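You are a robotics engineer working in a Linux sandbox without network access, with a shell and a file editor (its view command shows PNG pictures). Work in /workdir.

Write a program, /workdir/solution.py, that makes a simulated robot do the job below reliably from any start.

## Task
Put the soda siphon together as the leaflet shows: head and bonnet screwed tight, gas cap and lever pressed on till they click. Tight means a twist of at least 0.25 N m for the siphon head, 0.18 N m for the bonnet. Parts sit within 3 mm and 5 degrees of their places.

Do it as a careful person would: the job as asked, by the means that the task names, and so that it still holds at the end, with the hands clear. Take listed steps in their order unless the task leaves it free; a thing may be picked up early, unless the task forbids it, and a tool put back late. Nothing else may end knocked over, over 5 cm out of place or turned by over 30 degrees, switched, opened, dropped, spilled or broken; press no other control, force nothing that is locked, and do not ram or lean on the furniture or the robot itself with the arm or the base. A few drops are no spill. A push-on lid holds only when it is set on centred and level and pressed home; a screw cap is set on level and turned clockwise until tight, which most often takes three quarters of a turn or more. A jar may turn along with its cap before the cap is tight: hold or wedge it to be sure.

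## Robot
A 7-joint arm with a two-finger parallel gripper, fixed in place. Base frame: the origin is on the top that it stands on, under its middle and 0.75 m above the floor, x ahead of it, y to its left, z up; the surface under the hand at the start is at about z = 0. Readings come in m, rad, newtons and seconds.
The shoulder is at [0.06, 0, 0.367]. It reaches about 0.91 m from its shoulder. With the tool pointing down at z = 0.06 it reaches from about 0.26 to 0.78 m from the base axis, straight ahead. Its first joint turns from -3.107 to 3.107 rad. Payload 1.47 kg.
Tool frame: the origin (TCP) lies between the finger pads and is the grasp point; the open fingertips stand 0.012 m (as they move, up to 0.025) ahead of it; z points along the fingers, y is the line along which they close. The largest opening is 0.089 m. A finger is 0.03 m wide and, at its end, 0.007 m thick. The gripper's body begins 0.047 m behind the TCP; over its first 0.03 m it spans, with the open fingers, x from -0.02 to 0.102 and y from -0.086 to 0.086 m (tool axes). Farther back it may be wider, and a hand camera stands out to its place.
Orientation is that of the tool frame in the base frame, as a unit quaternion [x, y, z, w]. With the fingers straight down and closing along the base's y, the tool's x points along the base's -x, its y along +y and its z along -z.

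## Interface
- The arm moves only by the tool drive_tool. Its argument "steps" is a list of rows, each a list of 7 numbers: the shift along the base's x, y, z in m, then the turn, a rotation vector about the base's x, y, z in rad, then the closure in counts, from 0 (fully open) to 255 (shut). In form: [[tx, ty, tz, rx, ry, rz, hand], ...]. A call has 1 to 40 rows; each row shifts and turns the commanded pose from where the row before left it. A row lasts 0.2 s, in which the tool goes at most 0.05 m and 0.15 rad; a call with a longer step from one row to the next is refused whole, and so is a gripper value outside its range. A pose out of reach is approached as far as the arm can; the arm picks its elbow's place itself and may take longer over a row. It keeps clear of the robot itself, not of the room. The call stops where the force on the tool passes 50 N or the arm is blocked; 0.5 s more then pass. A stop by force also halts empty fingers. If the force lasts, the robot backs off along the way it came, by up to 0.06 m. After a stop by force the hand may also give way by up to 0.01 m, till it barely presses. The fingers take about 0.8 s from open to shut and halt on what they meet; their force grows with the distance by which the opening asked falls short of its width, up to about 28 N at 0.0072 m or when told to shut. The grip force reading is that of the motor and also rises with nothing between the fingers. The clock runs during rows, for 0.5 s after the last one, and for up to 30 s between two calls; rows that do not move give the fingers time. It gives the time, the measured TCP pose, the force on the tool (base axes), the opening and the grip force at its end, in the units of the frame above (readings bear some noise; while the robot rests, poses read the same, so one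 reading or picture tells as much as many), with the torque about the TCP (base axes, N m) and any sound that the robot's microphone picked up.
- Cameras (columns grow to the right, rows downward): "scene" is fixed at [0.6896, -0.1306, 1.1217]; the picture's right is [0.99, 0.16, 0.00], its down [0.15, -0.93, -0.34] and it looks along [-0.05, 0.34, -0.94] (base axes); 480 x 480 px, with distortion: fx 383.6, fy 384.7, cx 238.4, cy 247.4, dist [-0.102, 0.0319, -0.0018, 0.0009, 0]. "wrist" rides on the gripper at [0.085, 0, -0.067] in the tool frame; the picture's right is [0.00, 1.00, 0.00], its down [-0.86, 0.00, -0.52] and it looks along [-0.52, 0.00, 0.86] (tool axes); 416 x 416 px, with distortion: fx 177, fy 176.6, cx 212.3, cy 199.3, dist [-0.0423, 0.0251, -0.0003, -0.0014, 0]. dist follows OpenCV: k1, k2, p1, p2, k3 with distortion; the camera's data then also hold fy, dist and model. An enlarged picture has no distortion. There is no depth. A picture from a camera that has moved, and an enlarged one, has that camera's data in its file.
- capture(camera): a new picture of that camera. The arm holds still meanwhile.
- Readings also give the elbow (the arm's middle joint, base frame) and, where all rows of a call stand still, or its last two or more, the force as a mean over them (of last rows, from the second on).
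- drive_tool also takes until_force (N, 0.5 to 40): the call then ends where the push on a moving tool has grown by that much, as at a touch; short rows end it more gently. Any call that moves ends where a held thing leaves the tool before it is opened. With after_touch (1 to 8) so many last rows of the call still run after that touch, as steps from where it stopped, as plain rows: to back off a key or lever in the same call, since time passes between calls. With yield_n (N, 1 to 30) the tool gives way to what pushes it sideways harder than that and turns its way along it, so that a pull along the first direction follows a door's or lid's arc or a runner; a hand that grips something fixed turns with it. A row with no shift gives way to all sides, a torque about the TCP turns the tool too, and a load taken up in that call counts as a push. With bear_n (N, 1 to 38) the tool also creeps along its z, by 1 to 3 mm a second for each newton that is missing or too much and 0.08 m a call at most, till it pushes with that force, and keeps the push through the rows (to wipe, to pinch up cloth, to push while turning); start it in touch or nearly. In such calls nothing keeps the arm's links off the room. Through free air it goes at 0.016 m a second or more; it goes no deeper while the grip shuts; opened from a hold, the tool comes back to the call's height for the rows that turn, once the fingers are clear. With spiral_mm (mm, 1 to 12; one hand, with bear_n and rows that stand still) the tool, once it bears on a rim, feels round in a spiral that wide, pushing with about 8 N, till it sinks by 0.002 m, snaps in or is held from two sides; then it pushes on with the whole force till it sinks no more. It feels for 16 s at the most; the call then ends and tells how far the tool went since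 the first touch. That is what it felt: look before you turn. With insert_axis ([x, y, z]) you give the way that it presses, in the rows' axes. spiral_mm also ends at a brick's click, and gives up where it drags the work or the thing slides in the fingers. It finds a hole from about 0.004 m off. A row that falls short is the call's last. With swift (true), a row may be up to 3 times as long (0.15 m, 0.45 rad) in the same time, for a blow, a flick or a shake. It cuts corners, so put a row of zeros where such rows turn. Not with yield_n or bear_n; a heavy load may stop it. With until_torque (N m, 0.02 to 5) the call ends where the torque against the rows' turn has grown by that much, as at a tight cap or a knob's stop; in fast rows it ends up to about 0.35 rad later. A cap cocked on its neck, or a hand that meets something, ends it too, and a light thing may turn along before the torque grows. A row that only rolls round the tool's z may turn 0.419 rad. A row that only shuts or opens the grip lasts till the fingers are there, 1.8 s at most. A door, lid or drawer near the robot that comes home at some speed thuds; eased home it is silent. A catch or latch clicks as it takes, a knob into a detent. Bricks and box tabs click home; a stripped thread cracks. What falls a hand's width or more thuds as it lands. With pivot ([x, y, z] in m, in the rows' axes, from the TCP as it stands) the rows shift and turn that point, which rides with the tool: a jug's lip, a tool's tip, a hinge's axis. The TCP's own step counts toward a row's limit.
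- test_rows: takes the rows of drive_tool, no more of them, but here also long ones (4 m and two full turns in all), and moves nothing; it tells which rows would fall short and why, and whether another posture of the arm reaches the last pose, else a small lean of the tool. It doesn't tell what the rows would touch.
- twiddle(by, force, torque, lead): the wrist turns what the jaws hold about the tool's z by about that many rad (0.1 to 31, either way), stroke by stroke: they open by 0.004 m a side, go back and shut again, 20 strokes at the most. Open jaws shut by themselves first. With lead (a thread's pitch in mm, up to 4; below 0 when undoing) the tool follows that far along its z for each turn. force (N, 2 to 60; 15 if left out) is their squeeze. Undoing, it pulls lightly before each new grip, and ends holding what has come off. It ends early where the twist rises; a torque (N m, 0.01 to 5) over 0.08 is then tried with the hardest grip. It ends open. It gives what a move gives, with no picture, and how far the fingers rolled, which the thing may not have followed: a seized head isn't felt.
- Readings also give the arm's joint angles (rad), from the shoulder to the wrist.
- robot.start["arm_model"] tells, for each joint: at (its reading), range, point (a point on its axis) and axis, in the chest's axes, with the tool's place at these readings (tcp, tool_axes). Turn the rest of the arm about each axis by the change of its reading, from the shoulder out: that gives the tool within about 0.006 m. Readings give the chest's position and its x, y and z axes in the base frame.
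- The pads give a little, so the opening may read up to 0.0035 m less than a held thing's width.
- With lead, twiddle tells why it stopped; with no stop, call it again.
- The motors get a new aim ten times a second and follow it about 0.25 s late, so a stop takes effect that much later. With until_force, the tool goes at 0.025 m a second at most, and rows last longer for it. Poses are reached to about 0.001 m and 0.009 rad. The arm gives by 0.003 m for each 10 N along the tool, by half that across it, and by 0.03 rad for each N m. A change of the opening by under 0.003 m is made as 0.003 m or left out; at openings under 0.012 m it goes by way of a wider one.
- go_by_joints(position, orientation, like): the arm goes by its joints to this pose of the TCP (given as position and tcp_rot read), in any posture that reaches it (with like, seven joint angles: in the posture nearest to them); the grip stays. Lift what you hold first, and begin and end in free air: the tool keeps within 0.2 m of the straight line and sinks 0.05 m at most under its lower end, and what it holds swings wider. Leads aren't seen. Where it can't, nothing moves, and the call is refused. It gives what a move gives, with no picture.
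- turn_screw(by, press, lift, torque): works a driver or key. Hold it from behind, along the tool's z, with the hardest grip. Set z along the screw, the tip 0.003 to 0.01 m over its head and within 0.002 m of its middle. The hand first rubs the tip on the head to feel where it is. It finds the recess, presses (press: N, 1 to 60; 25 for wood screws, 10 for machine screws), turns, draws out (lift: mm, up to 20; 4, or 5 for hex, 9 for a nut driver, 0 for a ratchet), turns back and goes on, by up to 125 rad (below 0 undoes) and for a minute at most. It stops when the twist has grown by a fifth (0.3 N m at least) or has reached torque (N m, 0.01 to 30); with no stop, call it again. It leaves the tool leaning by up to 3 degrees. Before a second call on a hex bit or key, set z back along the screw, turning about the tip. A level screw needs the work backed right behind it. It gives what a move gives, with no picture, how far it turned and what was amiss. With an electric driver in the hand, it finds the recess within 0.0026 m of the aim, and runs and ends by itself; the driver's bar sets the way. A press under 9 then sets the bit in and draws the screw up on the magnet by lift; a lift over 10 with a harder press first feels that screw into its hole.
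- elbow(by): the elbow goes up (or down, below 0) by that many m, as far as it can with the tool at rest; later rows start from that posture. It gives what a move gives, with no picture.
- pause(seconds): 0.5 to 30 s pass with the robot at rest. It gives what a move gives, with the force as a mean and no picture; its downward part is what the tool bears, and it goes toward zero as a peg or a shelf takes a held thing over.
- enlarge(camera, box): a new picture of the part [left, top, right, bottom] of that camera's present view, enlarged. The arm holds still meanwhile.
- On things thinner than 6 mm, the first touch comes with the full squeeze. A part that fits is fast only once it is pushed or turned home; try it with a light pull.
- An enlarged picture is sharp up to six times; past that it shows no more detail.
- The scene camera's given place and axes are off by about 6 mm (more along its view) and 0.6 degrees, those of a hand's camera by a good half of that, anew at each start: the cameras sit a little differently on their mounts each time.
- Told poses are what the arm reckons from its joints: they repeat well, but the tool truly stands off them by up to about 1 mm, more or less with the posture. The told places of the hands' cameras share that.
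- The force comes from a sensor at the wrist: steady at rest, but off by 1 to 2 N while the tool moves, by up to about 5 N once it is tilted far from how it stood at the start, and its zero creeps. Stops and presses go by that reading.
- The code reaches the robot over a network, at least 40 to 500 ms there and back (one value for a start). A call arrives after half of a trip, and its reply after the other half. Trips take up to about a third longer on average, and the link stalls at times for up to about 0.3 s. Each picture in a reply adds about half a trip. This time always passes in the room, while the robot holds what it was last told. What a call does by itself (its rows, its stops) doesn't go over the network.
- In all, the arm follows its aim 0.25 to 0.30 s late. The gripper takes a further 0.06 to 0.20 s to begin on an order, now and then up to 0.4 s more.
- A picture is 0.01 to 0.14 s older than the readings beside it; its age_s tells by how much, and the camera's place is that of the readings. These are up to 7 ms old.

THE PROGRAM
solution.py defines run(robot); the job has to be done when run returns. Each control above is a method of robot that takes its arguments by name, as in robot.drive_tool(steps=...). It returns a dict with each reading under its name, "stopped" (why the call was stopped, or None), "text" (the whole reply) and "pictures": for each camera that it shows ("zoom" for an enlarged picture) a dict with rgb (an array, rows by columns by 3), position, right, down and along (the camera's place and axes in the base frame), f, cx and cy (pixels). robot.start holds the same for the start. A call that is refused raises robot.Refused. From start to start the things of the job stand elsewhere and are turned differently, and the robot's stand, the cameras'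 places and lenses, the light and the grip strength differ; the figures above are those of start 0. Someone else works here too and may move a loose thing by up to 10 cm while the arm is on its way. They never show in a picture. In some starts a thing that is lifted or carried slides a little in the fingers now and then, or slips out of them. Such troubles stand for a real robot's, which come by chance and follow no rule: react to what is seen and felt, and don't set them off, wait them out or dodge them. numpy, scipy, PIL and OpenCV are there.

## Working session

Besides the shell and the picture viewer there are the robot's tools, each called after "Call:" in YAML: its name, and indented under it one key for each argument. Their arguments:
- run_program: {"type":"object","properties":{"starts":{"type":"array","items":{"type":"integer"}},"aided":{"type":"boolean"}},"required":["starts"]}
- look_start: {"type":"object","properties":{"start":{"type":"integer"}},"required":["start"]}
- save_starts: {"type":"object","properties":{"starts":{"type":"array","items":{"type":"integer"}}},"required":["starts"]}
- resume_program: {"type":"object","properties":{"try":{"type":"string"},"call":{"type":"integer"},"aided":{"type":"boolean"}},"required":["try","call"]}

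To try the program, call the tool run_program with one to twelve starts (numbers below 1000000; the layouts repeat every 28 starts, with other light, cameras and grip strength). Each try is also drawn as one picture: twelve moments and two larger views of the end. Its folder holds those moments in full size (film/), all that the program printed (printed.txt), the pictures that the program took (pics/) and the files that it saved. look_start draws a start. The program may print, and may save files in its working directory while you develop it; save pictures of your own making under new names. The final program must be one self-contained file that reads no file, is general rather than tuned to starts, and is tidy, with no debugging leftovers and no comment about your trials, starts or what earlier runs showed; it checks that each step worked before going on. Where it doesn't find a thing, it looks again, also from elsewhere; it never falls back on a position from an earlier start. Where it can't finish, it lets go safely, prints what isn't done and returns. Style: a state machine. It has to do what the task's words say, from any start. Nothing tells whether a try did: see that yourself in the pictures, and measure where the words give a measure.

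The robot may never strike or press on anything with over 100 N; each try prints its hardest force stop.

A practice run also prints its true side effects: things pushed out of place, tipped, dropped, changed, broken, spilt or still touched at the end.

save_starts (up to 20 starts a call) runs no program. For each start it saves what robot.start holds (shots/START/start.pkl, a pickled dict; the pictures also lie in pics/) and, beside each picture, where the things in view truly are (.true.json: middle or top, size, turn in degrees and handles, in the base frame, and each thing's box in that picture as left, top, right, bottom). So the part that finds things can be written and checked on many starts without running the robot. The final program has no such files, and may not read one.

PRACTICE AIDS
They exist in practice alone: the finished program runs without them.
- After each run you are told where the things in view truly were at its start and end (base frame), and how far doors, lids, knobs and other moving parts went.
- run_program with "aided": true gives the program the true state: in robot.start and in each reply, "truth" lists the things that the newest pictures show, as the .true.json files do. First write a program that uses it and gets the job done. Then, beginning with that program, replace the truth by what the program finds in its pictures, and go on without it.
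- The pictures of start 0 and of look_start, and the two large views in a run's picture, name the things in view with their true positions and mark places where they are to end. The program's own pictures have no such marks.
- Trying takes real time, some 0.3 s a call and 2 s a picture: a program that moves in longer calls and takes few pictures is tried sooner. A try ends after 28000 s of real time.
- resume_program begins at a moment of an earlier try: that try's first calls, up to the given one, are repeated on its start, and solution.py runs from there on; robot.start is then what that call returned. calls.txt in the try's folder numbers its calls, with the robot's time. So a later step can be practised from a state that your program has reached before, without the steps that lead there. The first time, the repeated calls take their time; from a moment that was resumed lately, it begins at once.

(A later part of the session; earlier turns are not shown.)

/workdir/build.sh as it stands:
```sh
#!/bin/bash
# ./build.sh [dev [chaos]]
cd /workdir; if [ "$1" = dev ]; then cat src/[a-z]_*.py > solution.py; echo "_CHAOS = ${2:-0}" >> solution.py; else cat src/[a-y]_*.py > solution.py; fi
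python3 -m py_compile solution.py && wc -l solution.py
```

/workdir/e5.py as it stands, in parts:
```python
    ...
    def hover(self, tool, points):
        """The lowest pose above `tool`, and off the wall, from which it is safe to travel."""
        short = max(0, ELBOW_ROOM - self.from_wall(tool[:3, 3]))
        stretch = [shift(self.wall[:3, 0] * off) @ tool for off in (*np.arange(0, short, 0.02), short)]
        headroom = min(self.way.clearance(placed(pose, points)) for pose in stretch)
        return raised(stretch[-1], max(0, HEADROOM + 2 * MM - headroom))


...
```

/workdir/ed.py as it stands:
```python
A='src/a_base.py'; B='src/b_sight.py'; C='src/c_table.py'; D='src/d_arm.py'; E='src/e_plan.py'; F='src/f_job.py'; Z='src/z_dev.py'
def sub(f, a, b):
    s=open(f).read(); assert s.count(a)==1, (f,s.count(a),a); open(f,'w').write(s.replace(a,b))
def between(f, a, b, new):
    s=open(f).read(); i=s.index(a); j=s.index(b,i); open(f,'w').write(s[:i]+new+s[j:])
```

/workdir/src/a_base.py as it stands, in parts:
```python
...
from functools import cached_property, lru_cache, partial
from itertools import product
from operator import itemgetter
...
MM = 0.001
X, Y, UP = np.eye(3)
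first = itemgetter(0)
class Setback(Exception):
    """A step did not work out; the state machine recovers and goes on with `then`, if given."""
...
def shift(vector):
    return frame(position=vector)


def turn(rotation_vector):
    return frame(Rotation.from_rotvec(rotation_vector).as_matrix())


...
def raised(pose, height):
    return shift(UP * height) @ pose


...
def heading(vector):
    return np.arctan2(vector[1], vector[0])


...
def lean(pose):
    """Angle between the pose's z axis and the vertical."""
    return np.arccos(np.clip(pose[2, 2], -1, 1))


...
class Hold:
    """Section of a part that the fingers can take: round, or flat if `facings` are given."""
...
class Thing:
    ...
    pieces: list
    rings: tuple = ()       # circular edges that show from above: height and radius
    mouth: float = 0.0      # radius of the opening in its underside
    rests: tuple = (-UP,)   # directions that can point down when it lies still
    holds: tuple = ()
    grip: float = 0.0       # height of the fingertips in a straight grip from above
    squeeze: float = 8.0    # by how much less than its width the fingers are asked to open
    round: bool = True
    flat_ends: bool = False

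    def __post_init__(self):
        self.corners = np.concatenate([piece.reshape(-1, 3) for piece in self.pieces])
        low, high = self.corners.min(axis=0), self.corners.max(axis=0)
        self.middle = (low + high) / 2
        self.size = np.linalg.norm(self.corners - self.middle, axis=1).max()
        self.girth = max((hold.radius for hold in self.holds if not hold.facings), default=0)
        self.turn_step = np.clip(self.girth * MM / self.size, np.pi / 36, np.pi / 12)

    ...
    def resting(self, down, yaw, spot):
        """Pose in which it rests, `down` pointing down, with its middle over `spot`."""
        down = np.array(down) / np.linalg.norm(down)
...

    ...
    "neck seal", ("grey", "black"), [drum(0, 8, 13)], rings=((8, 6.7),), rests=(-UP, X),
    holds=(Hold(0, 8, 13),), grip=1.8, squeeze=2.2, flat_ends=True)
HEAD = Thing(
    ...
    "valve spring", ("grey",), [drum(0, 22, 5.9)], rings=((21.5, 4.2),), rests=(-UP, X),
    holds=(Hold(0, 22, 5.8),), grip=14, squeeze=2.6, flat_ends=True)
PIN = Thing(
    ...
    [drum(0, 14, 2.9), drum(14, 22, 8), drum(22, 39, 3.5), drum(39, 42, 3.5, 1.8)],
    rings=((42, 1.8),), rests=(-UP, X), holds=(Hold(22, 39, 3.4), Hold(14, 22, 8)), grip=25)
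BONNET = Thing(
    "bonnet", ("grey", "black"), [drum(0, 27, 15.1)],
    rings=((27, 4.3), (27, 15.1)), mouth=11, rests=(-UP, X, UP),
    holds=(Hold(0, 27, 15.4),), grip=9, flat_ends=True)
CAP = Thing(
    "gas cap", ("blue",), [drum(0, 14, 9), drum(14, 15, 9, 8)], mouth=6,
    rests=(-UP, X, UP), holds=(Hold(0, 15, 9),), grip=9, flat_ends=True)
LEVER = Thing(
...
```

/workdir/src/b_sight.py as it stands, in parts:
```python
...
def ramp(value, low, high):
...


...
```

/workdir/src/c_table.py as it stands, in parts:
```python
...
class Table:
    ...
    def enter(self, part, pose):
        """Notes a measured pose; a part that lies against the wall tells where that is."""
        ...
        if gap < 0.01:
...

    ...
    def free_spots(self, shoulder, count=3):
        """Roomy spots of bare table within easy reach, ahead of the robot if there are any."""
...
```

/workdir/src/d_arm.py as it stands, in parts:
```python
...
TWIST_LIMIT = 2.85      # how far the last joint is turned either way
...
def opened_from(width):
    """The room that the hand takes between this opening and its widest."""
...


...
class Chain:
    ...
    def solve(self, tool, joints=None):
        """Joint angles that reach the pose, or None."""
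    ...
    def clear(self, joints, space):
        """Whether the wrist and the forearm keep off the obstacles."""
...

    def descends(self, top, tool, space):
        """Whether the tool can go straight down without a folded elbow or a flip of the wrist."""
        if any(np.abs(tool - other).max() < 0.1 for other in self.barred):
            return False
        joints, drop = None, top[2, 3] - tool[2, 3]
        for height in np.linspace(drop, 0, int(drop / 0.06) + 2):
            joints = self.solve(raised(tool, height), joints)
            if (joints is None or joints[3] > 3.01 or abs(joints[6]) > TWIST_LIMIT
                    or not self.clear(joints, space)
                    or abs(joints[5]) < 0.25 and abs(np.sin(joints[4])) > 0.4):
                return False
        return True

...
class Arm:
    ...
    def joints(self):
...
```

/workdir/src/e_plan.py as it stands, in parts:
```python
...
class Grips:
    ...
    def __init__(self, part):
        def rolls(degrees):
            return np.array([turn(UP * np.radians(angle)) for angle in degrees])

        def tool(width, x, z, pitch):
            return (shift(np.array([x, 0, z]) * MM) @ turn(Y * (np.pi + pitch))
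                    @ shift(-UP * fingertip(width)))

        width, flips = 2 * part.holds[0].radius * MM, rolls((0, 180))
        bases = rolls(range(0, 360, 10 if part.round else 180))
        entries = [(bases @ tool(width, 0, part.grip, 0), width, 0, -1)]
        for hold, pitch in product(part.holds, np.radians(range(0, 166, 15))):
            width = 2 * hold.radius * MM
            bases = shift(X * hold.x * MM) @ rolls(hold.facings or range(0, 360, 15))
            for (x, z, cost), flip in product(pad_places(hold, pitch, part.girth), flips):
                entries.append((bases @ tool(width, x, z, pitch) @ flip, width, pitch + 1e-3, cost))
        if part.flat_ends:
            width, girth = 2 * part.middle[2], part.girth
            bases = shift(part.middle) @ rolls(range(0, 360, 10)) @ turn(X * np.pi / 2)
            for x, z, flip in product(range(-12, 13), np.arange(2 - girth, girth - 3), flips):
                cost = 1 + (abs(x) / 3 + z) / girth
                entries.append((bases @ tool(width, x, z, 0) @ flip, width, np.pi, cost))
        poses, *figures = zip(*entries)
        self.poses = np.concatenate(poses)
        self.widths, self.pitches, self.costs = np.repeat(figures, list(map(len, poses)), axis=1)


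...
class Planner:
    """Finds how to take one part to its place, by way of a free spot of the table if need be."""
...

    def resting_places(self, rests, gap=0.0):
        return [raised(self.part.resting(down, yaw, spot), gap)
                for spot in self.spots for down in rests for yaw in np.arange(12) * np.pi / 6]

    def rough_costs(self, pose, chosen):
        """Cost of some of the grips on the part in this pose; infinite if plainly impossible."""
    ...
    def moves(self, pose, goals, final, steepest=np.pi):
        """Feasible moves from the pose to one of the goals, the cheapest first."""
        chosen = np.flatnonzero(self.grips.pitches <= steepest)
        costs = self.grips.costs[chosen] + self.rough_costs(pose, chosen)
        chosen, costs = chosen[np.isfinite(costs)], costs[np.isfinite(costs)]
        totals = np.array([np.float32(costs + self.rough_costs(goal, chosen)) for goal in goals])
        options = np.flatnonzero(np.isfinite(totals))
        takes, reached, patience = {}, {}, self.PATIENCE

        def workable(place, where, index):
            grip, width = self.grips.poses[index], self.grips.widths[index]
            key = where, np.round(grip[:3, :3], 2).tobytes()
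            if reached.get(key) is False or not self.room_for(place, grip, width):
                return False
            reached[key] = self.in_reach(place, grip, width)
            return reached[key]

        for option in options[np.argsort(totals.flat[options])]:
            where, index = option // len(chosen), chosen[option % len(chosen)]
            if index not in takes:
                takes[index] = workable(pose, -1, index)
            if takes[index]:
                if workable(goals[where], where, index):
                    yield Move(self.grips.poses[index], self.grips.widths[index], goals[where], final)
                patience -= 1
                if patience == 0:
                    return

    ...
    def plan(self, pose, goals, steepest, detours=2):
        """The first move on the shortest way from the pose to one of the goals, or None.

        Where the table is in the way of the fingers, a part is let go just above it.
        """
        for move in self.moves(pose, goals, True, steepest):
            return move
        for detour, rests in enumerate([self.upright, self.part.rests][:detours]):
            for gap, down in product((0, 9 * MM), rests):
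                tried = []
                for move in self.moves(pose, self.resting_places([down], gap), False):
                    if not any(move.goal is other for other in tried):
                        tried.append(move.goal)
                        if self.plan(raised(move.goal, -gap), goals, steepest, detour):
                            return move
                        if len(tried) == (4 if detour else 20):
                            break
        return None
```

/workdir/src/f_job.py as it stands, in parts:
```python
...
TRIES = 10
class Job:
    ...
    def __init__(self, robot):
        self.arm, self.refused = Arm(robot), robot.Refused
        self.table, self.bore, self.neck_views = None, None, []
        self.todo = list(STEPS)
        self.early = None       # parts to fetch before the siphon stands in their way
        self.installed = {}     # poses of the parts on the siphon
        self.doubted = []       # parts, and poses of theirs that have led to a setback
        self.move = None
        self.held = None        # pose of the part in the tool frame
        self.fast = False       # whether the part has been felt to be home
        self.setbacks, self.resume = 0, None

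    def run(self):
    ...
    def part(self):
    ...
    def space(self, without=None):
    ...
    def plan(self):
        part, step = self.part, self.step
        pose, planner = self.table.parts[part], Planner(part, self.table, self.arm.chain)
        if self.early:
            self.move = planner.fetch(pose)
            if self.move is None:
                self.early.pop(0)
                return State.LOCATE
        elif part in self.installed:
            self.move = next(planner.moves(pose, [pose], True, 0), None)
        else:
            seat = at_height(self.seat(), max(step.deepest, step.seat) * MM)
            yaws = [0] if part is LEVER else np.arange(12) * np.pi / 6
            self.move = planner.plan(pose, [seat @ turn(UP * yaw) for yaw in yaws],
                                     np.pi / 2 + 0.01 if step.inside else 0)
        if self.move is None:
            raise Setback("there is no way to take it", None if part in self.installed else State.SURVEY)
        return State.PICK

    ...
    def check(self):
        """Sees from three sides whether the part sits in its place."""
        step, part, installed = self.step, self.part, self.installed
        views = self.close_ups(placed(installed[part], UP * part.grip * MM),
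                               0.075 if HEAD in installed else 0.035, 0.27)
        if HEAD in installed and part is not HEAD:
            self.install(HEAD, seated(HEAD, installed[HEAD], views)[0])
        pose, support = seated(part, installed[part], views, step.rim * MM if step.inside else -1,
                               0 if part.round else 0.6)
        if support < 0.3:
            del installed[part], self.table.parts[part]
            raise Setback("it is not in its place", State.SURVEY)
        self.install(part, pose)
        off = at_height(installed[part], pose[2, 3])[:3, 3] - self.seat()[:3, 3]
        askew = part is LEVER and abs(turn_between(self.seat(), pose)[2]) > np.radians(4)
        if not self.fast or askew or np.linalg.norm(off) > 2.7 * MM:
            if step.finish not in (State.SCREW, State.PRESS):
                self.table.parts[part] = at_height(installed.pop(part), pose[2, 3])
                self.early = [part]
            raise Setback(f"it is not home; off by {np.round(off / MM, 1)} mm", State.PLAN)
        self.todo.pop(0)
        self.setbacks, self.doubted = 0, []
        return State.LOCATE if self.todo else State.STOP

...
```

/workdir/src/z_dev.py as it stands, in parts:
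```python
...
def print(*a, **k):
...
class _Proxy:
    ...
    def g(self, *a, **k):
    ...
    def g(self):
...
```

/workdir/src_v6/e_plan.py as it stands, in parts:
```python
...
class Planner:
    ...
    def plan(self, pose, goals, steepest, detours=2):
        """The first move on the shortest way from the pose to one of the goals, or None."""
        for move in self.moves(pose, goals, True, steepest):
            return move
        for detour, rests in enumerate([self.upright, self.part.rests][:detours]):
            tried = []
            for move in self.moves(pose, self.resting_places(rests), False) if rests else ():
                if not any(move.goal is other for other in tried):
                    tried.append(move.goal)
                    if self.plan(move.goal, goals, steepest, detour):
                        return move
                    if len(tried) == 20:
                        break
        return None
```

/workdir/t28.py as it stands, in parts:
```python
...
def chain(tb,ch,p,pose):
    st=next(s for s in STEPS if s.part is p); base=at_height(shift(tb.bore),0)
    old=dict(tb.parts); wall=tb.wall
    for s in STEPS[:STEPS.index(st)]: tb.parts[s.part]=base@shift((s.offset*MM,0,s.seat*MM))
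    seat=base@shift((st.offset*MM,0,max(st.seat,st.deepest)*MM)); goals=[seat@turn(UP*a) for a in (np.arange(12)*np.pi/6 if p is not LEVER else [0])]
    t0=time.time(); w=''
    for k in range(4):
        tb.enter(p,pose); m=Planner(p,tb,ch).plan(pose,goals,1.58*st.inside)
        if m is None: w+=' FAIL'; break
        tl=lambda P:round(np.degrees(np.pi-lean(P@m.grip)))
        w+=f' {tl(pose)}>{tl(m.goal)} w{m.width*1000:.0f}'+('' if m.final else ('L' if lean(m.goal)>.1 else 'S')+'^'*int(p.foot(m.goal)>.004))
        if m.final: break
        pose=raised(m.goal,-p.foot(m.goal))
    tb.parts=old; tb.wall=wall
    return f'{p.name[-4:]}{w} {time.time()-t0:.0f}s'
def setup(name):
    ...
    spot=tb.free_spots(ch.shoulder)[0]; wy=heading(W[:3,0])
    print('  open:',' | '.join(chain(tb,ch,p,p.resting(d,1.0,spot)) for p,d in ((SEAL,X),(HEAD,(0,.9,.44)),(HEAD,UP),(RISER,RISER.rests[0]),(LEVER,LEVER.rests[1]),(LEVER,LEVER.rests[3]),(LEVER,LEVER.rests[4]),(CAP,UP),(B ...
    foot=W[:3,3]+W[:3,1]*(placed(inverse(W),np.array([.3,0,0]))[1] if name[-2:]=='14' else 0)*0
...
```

```bash
cd /workdir && cat > t29.py <<'E'
from t28 import *
np.set_printoptions(precision=2)
r,tb,ch=setup('027_start13'); W=tb.wall; wy=heading(W[:3,0]); foot=W[:3,3]; print(r.start['arm_model']['range'])
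for p in (CAP,):
    pose=p.resting(X,wy+np.pi/2,foot+W[:3,0]*p.girth*MM); tb.enter(p,pose); pl=Planner(p,tb,ch); g=pl.grips
    idx=np.flatnonzero(g.pitches>3); c=pl.rough_costs(pose,idx); ok=idx[np.isfinite(c)]; print(p.name,len(idx),len(ok))
    for i in ok[:3]:
        tool=pose@g.poses[i]; top=pl.space.hover(tool,opened_from(g.widths[i]).whole); j=None
        print(np.degrees(np.pi-lean(tool)),top[:3,3])
        for h in np.linspace(top[2,3]+.035-tool[2,3],0,3):
            j=ch.solve(raised(tool,h),j); print('   ',j, j is not None and ch.clear(j,pl.space))
E
python3 t29.py
```

```text
[[-3.05433, 3.05433], [-2.02458, 2.05949], [-3.05433, 3.05433], [-0.05236, 3.15905], [-3.05433, 3.05433], [-1.65806, 3.10669], [-3.05433, 3.05433]]
gas cap 23400 5
70.0 [0.3  0.48 0.05]
    [ 0.94  0.83  0.11  1.93  2.47  0.85 -2.96] True
    [ 0.96  0.9   0.09  1.89  2.48  0.89 -2.97] True
    [ 1.    0.98  0.05  1.84  2.5   0.93 -2.97] True
59.99999999999996 [0.3  0.48 0.05]
    [ 1.07  0.78  0.03  1.87  2.41  0.63 -2.79] True
    [ 1.06  0.86  0.03  1.84  2.43  0.66 -2.83] True
    [ 1.06  0.94  0.03  1.79  2.46  0.69 -2.87] True
29.999999999999993 [0.3  0.48 0.06]
    [1.18 0.77 0.05 1.8  1.03 0.17 1.78] True
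    [1.18 0.84 0.06 1.74 1.15 0.15 1.67] True
    [1.18 0.93 0.06 1.68 1.25 0.14 1.56] False
```

```bash
cd /workdir && cat > e8.py <<'E'
from ed import *
sub(E,"np.arange(2 - girth, girth - 3)","np.arange(2 - girth, girth - 2)")
sub(E,"cost = 1 + (abs(x) / 3 + z) / girth","cost = 1 + (abs(x) / 3 + z) / girth + ramp(girth - z, 7, 3)")
sub(E,"range(0, 360, 10)) @ turn(X * np.pi / 2)","range(0, 360, 5)) @ turn(X * np.pi / 2)")
sub(E,"product(range(-12, 13), np","product(range(-9, 10), np")
sub(D,"""            joints = self.solve(raised(tool, height), joints)
            if (joints is None or joints[3] > 3.01 or abs(joints[6]) > TWIST_LIMIT
                    or not self.clear(joints, space)
                    or abs(joints[5]) < 0.25 and abs(np.sin(joints[4])) > 0.4):
                return False""","""            before, joints = joints, self.solve(raised(tool, height), joints)
            if (joints is None or joints[3] > 3.01 or abs(joints[6]) > TWIST_LIMIT
                    or not self.clear(joints, space)
                    or before is not None and abs(joints[4] - before[4]) > 0.35
                    or abs(joints[5]) < 0.1 and abs(np.sin(joints[4])) > 0.4):
                return False""")
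E
python3 e8.py; (python3 t28.py 027_start13 027_start8 > v/o1.txt 2>&1 &  python3 t28.py 026_start17 027_start10 > v/o2.txt 2>&1; wait); cat v/o1.txt v/o2.txt
```

```text
027_start13 wall 0.43737918866107417 -0.029582382937332563
  open: seal 0>0 w8L 30>60 w26S^ 0>0 w26 4s | head 26>11 w44L 46>45 w22S 0>0 w44 4s | head 30>61 w44L 30>60 w22S 0>0 w44 4s | tube 15>90 w12 1s | ever FAIL 6s | ever 39>39 w39L 53>45 w13S 0>0 w16 7s | ever 7>7 w39L 53>45 w13S 0>0 w16 3s |  cap FAIL 4s | nnet 45>47 w31L^ 30>60 w31S 0>0 w31 6s
  wall: [302.3 630.9   0. ] seal 25>25 w8L 30>60 w26S^ 0>0 w26 2s |  cap 25>25 w15L 30>60 w18S^ 0>0 w18 2s |  cap FAIL 1s | nnet 25>25 w27L 30>60 w31S 0>0 w31 2s | nnet 15>15 w31L 30>60 w31S 0>0 w31 2s |  cap FAIL 1s
  board: seal 0>0 w8L 30>60 w26S^ 0>0 w26 3s |  cap 30>30 w15L 30>60 w18S^ 0>0 w18 2s | nnet 0>0 w27L 30>60 w31S 0>0 w31 4s | ring FAIL 1s |  pin FAIL 1s
027_start8 wall 0.4372506956176003 0.2851168391065649
  open: seal 30>60 w26S^ 0>0 w26 1s | head 26>11 w44L 30>60 w22S 0>0 w44 4s | head 30>61 w44L 46>45 w22S 0>0 w44 4s | tube 3>90 w12 1s | ever FAIL 6s | ever 39>37 w39L 53>45 w13S 0>0 w16 7s | ever 7>7 w39L 23>75 w13S 0>0 w16 3s |  cap 60>30 w18L^ 60>30 w18S^ 0>0 w18 3s | nnet 60>30 w31L 30>60 w31S 0>0 w31 2s
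  wall: [558.3 632.3   0. ] seal 50>50 w8L 30>60 w26S^ 0>0 w26 2s |  cap 65>65 w15L 30>60 w18S^ 0>0 w18 1s |  cap FAIL 0s | nnet 50>50 w27L 45>45 w31S 0>0 w31 2s | nnet 45>45 w31L 30>60 w31S 0>0 w31 1s |  cap FAIL 1s
  board: seal 0>0 w8L 30>60 w26S^ 0>0 w26 3s |  cap 35>35 w15L 30>60 w18S^ 0>0 w18 2s | nnet 0>0 w27L 30>60 w31S 0>0 w31 4s | ring FAIL 1s |  pin FAIL 1s
026_start17 wall 0.4413774493894695 0.1274277300681053
  open: seal 30>60 w26S^ 0>0 w26 1s | head 30>4 w44L 30>60 w22S 0>0 w44 4s | head 45>45 w44L 39>60 w22S 0>0 w44 4s | tube 12>75 w12 1s | ever FAIL 5s | ever FAIL 13s | ever 7>7 w39L 53>45 w13S 0>0 w16 2s |  cap FAIL 3s | nnet FAIL 6s
  wall: [757.   -1.7   0. ] seal 25>25 w8L 30>60 w26S^ 0>0 w26 2s |  cap 25>25 w15L 30>60 w18S^ 0>0 w18 2s |  cap FAIL 1s | nnet 25>25 w27L 30>60 w31S 0>0 w31 2s | nnet 15>15 w31L 30>60 w31S 0>0 w31 2s |  cap FAIL 1s
  board: seal 0>0 w8L 30>60 w26S^ 0>0 w26 3s |  cap 25>25 w15L 30>60 w18S^ 0>0 w18 2s | nnet 0>0 w27L 30>60 w31S 0>0 w31 3s | ring FAIL 1s |  pin FAIL 1s
027_start10 wall 0.43844211804769234 0.04927624712541872
  open: seal 30>60 w26S^ 0>0 w26 1s | head 26>11 w44L 30>60 w22S 0>0 w44 4s | head 30>61 w44L 30>60 w22S 0>0 w44 3s | tube 12>75 w12 1s | ever FAIL 6s | ever 24>52 w39L 53>45 w13S 0>0 w16 9s | ever 7>7 w39L 53>45 w13S 0>0 w16 3s |  cap FAIL 4s | nnet 30>61 w31L 30>60 w31S 0>0 w31 3s
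  wall: [499.2 732.9   0. ] seal 60>60 w8L 30>60 w26S^ 0>0 w26 3s |  cap FAIL 0s |  cap FAIL 0s | nnet 55>55 w27L 30>60 w31S 0>0 w31 2s | nnet 45>45 w31L 30>60 w31S 0>0 w31 1s |  cap FAIL 1s
  board: seal 0>0 w8L 30>60 w26S^ 0>0 w26 3s |  cap 30>30 w15L 30>60 w18S^ 0>0 w18 3s | nnet 0>0 w27L 30>60 w31S 0>0 w31 5s | ring FAIL 1s |  pin FAIL 1s
```

```bash
cd /workdir && cat > e9.py <<'E'
from ed import *
sub(A,"    flat_ends: bool = False\n","    ends: float = 0.0       # radius of its end faces, if it can be taken by those\n")
sub(A,"squeeze=2.2, flat_ends=True","squeeze=2.2, ends=13")
sub(A,"squeeze=2.6, flat_ends=True","squeeze=2.6, ends=4")
sub(A,"15.4),), grip=9, flat_ends=True","15.4),), grip=9, ends=15")
sub(A,"9),), grip=9, flat_ends=True","9),), grip=9, ends=9")
sub(A,"Hold(14, 22, 8)), grip=25)","Hold(14, 22, 8)), grip=25,\n    ends=1)")
between(E,"        if part.flat_ends:","        poses, *figures","""        if part.ends:
            width = 2 * part.middle[2]
            bases = shift(part.middle) @ rolls(range(0, 360, 5)) @ turn(X * np.pi / 2)
            for x, z, flip in product((-13, -11, -9, -7, -6, -5, -4, -2, 0, 2, 4, 5, 6, 7, 9, 11, 13), np.arange(2 - part.girth, part.ends - 2), flips):
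                cost = 1 + abs(x) / 30 + ramp(part.ends - z, 12, 3)
                entries.append((bases @ tool(width, x, z, 0) @ flip, width, np.pi, cost))
""".replace("(-13, -11, -9, -7, -6, -5, -4, -2, 0, 2, 4, 5, 6, 7, 9, 11, 13)","range(-13, 14)"))
sub(E,"product((0, 9 * MM), rests)","product((0, 9 * MM, 18 * MM), rests)")
sub(E,"len(tried) == (4 if detour else 20)","len(tried) == 20")
E
python3 e9.py; sed -i "s/+'^'\*int(p.foot(m.goal)>.004)/+'^'*round(p.foot(m.goal)\/.009)/; s/(LEVER,LEVER.rests\[1\]),/(LEVER,LEVER.rests[1]),(LEVER,LEVER.rests[2]),/; s/(SEAL,X),(HEAD,(0,.9,.44)),(HEAD,UP),(RISER,RISER.rests\[0\]),/(SEAL,X),(CAP,X),(PIN,X),(SPRING,X),/" t28.py
(python3 t28.py 027_start13 027_start8 > v/o1.txt 2>&1 &  python3 t28.py 026_start17 027_start10 > v/o2.txt 2>&1; wait); cat v/o1.txt v/o2.txt
```

```text
Still running in the background as job /tmp/bash_jobs.1000/ef33f42fcda1 (pid 17851).
```

```bash
cd /workdir && cat v/o1.txt v/o2.txt; sleep 120; echo; cat v/o1.txt v/o2.txt | tail -n +1 | grep -c .
```

```text
027_start13 wall 0.43737918866107417 -0.029582382937332563
  open: seal 30>60 w26S^^ 0>0 w26 1s |  cap 30>60 w18S^ 0>0 w18 1s |  pin 0>90 w7 0s | ring 0>90 w12 0s | ever FAIL 61s | ever FAIL 78s | ever 39>39 w39L 53>45 w13S 0>0 w16 43s | ever 7>7 w39L 53>45 w13S 0>0 w16 19s |  cap FAIL 52s | nnet 45>47 w31L^ 30>60 w31S 0>0 w31 32s
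  wall: [302.3 630.9   0. ] seal 25>25 w8L 15>75 w26S^^ 0>0 w26 6s |  cap 25>25 w15L 30>60 w18S^ 0>0 w18 3s |  cap 25>25 w15L 30>60 w18S^ 0>0 w18 8s | nnet 25>25 w27L 30>60 w31S 0>0 w31 5s | nnet 15>15 w31L 30>60 w31S 0>0 w31 4s |  cap FAIL 3s
  board: seal 10>10 w8L 30>60 w26S^ 0>0 w26 8s |  cap 5>5 w15L 30>60 w18S^ 0>0 w18 5s | nnet 0>0 w27L 45>45 w31S 0>0 w31 11s | ring 0>0 w22L 0>90 w12 3s |  pin 10>10 w42L 0>90 w7 3s
026_start17 wall 0.4413774493894695 0.1274277300681053
  open: seal 30>60 w26S^ 0>0 w26 1s |  cap 30>60 w18S^ 0>0 w18 1s |  pin 45>45 w7 1s | ring 0>90 w12 0s | ever FAIL 88s | ever FAIL 73s | ever FAIL 160s | ever 7>7 w39L 53>45 w13S 0>0 w16 35s |  cap FAIL 41s | nnet FAIL 64s
  wall: [757.   -1.7   0. ] seal 25>25 w8L 30>60 w26S^ 0>0 w26 4s |  cap 25>25 w15L 30>60 w18S^ 0>0 w18 4s |  cap 25>25 w15L 60>30 w18S^ 0>0 w18 3s | nnet 25>25 w27L 30>60 w31S 0>0 w31 4s | nnet 15>15 w31L 30>60 w31S 0>0 w31 4s |  cap FAIL 2s
  board: seal 10>10 w8L 30>60 w26S^ 0>0 w26 10s |  cap 15>15 w15L 30>60 w18S^ 0>0 w18 4s | nnet 0>0 w27L 30>60 w31S 0>0 w31 8s | ring 5>5 w22L 0>90 w12 2s |  pin 10>10 w42L 45>45 w7 4s

12
```

```bash
cd /workdir && kill -- -$(cat /tmp/bash_jobs.1000/ef33f42fcda1/pid); cat > e10.py <<'E'
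from ed import *
sub(E,'''"""Feasible moves from the pose to one of the goals, the cheapest first."""''','''"""The cheapest feasible move from the pose to each of the goals, the cheapest first."""''')
sub(E,"takes, reached, patience = {}, {}, self.PATIENCE","takes, reached, served, patience = {}, {}, set(), self.PATIENCE")
sub(E,"""            if index not in takes:
                takes[index] = workable(pose, -1, index)
            if takes[index]:
                if workable(goals[where], where, index):
""","""            if where not in served and index not in takes:
                takes[index] = workable(pose, -1, index)
            if where not in served and takes[index]:
                if workable(goals[where], where, index):
                    served.add(where)
""")
between(E,"                tried = []","        return None\n","""                for move in self.moves(pose, self.resting_places([down], gap), False):
                    if self.plan(raised(move.goal, -gap), goals, steepest, detour):
                        return move
""")
sub(E,"product((0, 9 * MM, 18 * MM), rests)","product((0, 9 * MM), rests)")
E
python3 e10.py; tail -22 src/e_plan.py; cat > t29.py <<'E'
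from t28 import *
np.set_printoptions(precision=2)
r,tb,ch=setup('026_start17'); spot=tb.free_spots(ch.shoulder)[0]; print(tb.free_spots(ch.shoulder))
for p in (CAP,BONNET):
    pose=p.resting(UP,1.,spot); tb.enter(p,pose); pl=Planner(p,tb,ch)
    for gap in (0,.009):
        t0=time.time(); ms=list(pl.moves(pose,pl.resting_places([X],gap),False)); print(p.name,gap,len(ms),round(time.time()-t0,1),[(round(np.degrees(heading(m.goal[:3,2]))),round(m.goal[0,3],2)) for m in ms])
        ok=[(round(np.degrees(heading(g[:3,2]))),round(g[0,3],2)) for g in pl.resting_places([X]) if next(pl.moves(g,pl.resting_places([-UP],gap),False),None)]; print('  second',ok,round(time.time()-t0,1))
    del tb.parts[p]
E
timeout 500 python3 t29.py | sed 's/np.float64//g'
```

```text
                patience -= 1
                if patience == 0:
                    return

    def fetch(self, pose):
        """A move that brings the part to a free spot, or None."""
        places = self.resting_places(self.upright if lean(pose) < 0.3 else self.part.rests)
        return next(self.moves(pose, places, False), None)

    def plan(self, pose, goals, steepest, detours=2):
        """The first move on the shortest way from the pose to one of the goals, or None.

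        Where the table is in the way of the fingers, a part is let go just above it.
        """
        for move in self.moves(pose, goals, True, steepest):
            return move
        for detour, rests in enumerate([self.upright, self.part.rests][:detours]):
            for gap, down in product((0, 9 * MM), rests):
                for move in self.moves(pose, self.resting_places([down], gap), False):
                    if self.plan(raised(move.goal, -gap), goals, steepest, detour):
                        return move
        return None
[array([0.58, 0.07, 0.  ]), array([0.23, 0.52, 0.  ]), array([0.5 , 0.33, 0.  ])]
gas cap 0 0 0.3 []
  second [] 11.6
gas cap 0.009 0 0.2 []
  second [(0, (0.22)), (30, (0.22)), (60, (0.22)), (90, (0.23)), (120, (0.23)), (150, (0.23)), (180, (0.23)), (-150, (0.23)), (-60, (0.22)), (-30, (0.22)), (0, (0.48)), (30, (0.49)), (60, (0.49)), (90, (0.49)), (0, (0.58)), (30, (0.58)), (60, (0.58)), (90, (0.59)), (120, (0.59)), (150, (0.59)), (-120, (0.59)), (-90, (0.59)), (-60, (0.58)), (-30, (0.58))] 13.2
bonnet 0 0 0.7 []
  second [(0, (0.21)), (30, (0.21)), (60, (0.22)), (90, (0.23)), (120, (0.23)), (150, (0.24)), (180, (0.24)), (-150, (0.24)), (-120, (0.23)), (-60, (0.22)), (-30, (0.21)), (0, (0.57)), (30, (0.57)), (60, (0.58)), (90, (0.59)), (120, (0.59)), (150, (0.6)), (-120, (0.59)), (-90, (0.59)), (-60, (0.58)), (-30, (0.57)), (0, (0.48)), (30, (0.48)), (60, (0.48)), (90, (0.49)), (-30, (0.48))] 27.6
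bonnet 0.009 0 0.6 []
  second [(0, (0.21)), (30, (0.21)), (60, (0.22)), (90, (0.23)), (120, (0.23)), (150, (0.24)), (180, (0.24)), (-150, (0.24)), (-120, (0.23)), (-90, (0.23)), (-60, (0.22)), (-30, (0.21)), (0, (0.57)), (30, (0.57)), (60, (0.58)), (90, (0.59)), (120, (0.59)), (150, (0.6)), (180, (0.6)), (-150, (0.6)), (-120, (0.59)), (-90, (0.59)), (-60, (0.58)), (-30, (0.57)), (0, (0.48)), (30, (0.48)), (60, (0.48)), (90, (0.49)), (120, (0.5)), (-30, (0.48))] 24.9
```

```bash
cd /workdir && cat > e11.py <<'E'
from ed import *
sub(E,'''    def resting_places(self, rests, gap=0.0):
        return [raised(self.part.resting(down, yaw, spot), gap)
                for spot in self.spots for down in rests for yaw in np.arange(12) * np.pi / 6]
''','''    def resting_places(self, pose, rests):
        """Poses on the free spots; a round part on its end may come down on any of its sides."""
        spin = np.radians(165) * (self.part.round and abs(pose[2, 2]) > 0.95)
        choices = product(self.spots, rests, np.arange(12) * np.pi / 6)
        return [self.part.resting(down, yaw, spot) @ turn(UP * spin * number)
                for number, (spot, down, yaw) in enumerate(choices)]
''')
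sub(E,"self.resting_places(self.upright if","self.resting_places(pose, self.upright if")
s=open(E).read(); s=s[:s.index("    def plan(self")]
s+='''    def plan(self, pose, goals, steepest, detours=2):
        """The first move on the shortest way from the pose to one of the goals, or None.

        Where the table is in the fingers' way, a part is let go just above it, or else tipped
        a little, so that it settles by itself.
        """
        for move in self.moves(pose, goals, True, steepest):
            return move
        stages = [*product([0], ((0, 0), (9, 0), (12, 0.5), (12, -0.5)), self.upright),
                  *product([1], ((0, 0), (9, 0)), self.part.rests)]
        for further, (gap, tip), down in (stage for stage in stages if stage[0] < detours):
            places = [raised(place @ turn(X * tip), gap * MM)
                      for place in self.resting_places(pose, [down])]
            for move in islice(self.moves(pose, places, False), 20):
                settled = raised(move.goal, -gap * MM) @ turn(X * -tip)
                if self.plan(settled, goals, steepest, further):
                    return move
        return None
'''
open(E,'w').write(s)
sub(A,"from itertools import product","from itertools import islice, product")
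E
python3 e11.py; sed -i "s/        pose=raised(m.goal,-p.foot(m.goal))/        pose=raised(m.goal,-p.foot(m.goal)) if not .4<lean(m.goal)<.6 else p.resting(-UP,heading(m.goal[:3,0]),m.goal[:3,3]*[1,1,0])/; s/('L' if lean(m.goal)>.1 else 'S')/('L' if lean(m.goal)>.6 else 'T' if lean(m.goal)>.1 else 'S')/" t28.py
export OMP_NUM_THREADS=1; (timeout 560 python3 t28.py 027_start13 027_start8 > v/o1.txt 2>&1 &  timeout 560 python3 t28.py 026_start17 027_start10 > v/o2.txt 2>&1; wait); cat v/o1.txt v/o2.txt
```

```text
027_start13 wall 0.43737918866107417 -0.029582382937332563
  open: seal 0>0 w26L 30>60 w26S^ 0>0 w26 10s |  cap 30>60 w18S^ 0>0 w18 1s |  pin 0>90 w7 0s | ring 0>90 w12 0s | ever 3>3 w39L 60>33 w39T 0>0 w16 4s | ever 3>3 w39L 60>33 w39T 0>0 w16 3s | ever 13>49 w39L 60>33 w39T 0>0 w16 25s | ever 7>7 w39L 53>45 w13S 0>0 w16 15s |  cap 60>30 w18L^ 30>60 w18S^ 0>0 w18 16s | nnet 60>30 w31L 21>48 w31T^ 0>0 w31 11s
  wall: [302.3 630.9   0. ] seal 25>25 w8L 30>60 w26S^ 0>0 w26 5s |  cap 25>25 w15L 30>60 w18S^ 0>0 w18 2s |  cap 25>25 w15L 30>60 w18S^ 0>0 w18 4s | nnet 25>25 w27L 30>60 w31S 0>0 w31 3s | nnet 15>15 w31L 30>60 w31S 0>0 w31 2s |  cap FAIL 1s
  board: seal 10>10 w8L 30>60 w26S^ 0>0 w26 6s |  cap 5>5 w15L 30>60 w18S^ 0>0 w18 3s | nnet 0>0 w27L 45>45 w31S 0>0 w31 7s | ring 0>0 w22L 0>90 w12 2s |  pin 10>10 w42L 0>90 w7 2s
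027_start8 wall 0.4372506956176003 0.2851168391065649
  open: seal 30>60 w26S^ 0>0 w26 1s |  cap 30>60 w18S^ 0>0 w18 1s |  pin 0>90 w7 0s | ring 0>90 w12 0s | ever 3>3 w39L 73>16 w39T 0>0 w16 7s | ever 3>3 w39L 60>33 w39T 0>0 w16 3s | ever 30>32 w39L 60>33 w39T 0>0 w16 5s | ever 7>7 w39L 23>75 w13S 0>0 w16 12s |  cap 60>30 w18L^ 60>30 w18S^ 0>0 w18 11s | nnet 60>30 w31L 15>51 w31T^ 0>0 w31 10s
  wall: [558.3 632.3   0. ] seal 50>50 w8L 30>60 w26S^ 0>0 w26 4s |  cap 30>30 w15L 30>60 w18S^ 0>0 w18 2s |  cap FAIL 0s | nnet 50>50 w27L 30>60 w31S 0>0 w31 2s | nnet 45>45 w31L 30>60 w31S 0>0 w31 2s |  cap FAIL 1s
  board: seal 10>10 w8L 30>60 w26S^ 0>0 w26 5s |  cap 0>0 w15L 30>60 w18S^ 0>0 w18 3s | nnet 5>5 w27L 30>60 w31S 0>0 w31 7s | ring FAIL 2s |  pin 0>0 w42L 0>90 w7 2s
026_start17 wall 0.4413774493894695 0.1274277300681053
  open: seal 30>60 w26S^ 0>0 w26 1s |  cap 30>60 w18S^ 0>0 w18 1s |  pin 45>45 w7 1s | ring 0>90 w12 0s | ever 12>12 w39L 73>16 w39T 0>0 w16 5s | ever 12>12 w39L 60>33 w39T 0>0 w16 7s | ever 16>47 w39L 73>16 w39T 0>0 w16 6s | ever 7>7 w39L 53>45 w13S 0>0 w16 21s |  cap 60>30 w18L^ 30>60 w18S^ 0>0 w18 18s | nnet 60>30 w31L 30>60 w31S 0>0 w31 5s
  wall: [757.   -1.7   0. ] seal 25>25 w8L 30>60 w26S^ 0>0 w26 5s |  cap 25>25 w15L 30>60 w18S^ 0>0 w18 4s |  cap 25>25 w15L 60>30 w18S^ 0>0 w18 4s | nnet 25>25 w27L 30>60 w31S 0>0 w31 5s | nnet 15>15 w31L 30>60 w31S 0>0 w31 4s |  cap FAIL 2s
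  board: seal 10>10 w8L 30>60 w26S^ 0>0 w26 8s |  cap 15>15 w15L 30>60 w18S^ 0>0 w18 3s | nnet 0>0 w27L 30>60 w31S 0>0 w31 6s | ring 5>5 w22L 0>90 w12 1s |  pin 10>10 w42L 45>45 w7 3s
027_start10 wall 0.43844211804769234 0.04927624712541872
  open: seal 30>60 w26S^ 0>0 w26 1s |  cap 30>60 w18S^ 0>0 w18 1s |  pin 0>90 w7 0s | ring 0>90 w12 0s | ever 3>3 w39L 73>16 w39T 0>0 w16 8s | ever 3>3 w39L 60>33 w39T 0>0 w16 2s | ever 30>32 w39L 60>33 w39T 0>0 w16 4s | ever 7>7 w39L 53>45 w13S 0>0 w16 14s |  cap 60>30 w18L^ 30>60 w18S^ 0>0 w18 11s | nnet 60>30 w31L 30>60 w31S 0>0 w31 3s
  wall: [499.2 732.9   0. ] seal 60>60 w8L 30>60 w26S^ 0>0 w26 2s |  cap FAIL 0s |  cap FAIL 0s | nnet 60>60 w27L 15>75 w31S 0>0 w31 2s | nnet 45>45 w31L 30>60 w31S 0>0 w31 1s |  cap FAIL 0s
  board: seal 10>10 w8L 30>60 w26S^ 0>0 w26 5s |  cap 0>0 w15L 30>60 w18S^ 0>0 w18 4s | nnet 0>0 w27L 33>60 w31S^ 0>0 w31 8s | ring 0>0 w22L 0>90 w12 1s |  pin 0>0 w42L 0>90 w7 2s
```

```bash
cd /workdir && cat > e12.py <<'E'
from ed import *
sub(F,"        self.setbacks, self.resume = 0, None\n","        self.setbacks, self.plans, self.resume = 0, 0, None\n")
sub(F,"""        if self.move is None:
            raise Setback("there is no way""","""        self.plans += 1
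        if self.move is None or self.plans > 3 * TRIES:
            raise Setback("there is no way""")
sub(F,"self.setbacks, self.doubted = 0, []","self.setbacks, self.plans, self.doubted = 0, 0, []")
E
python3 e12.py; ./build.sh dev 1.0
```

```text
1893 solution.py
```

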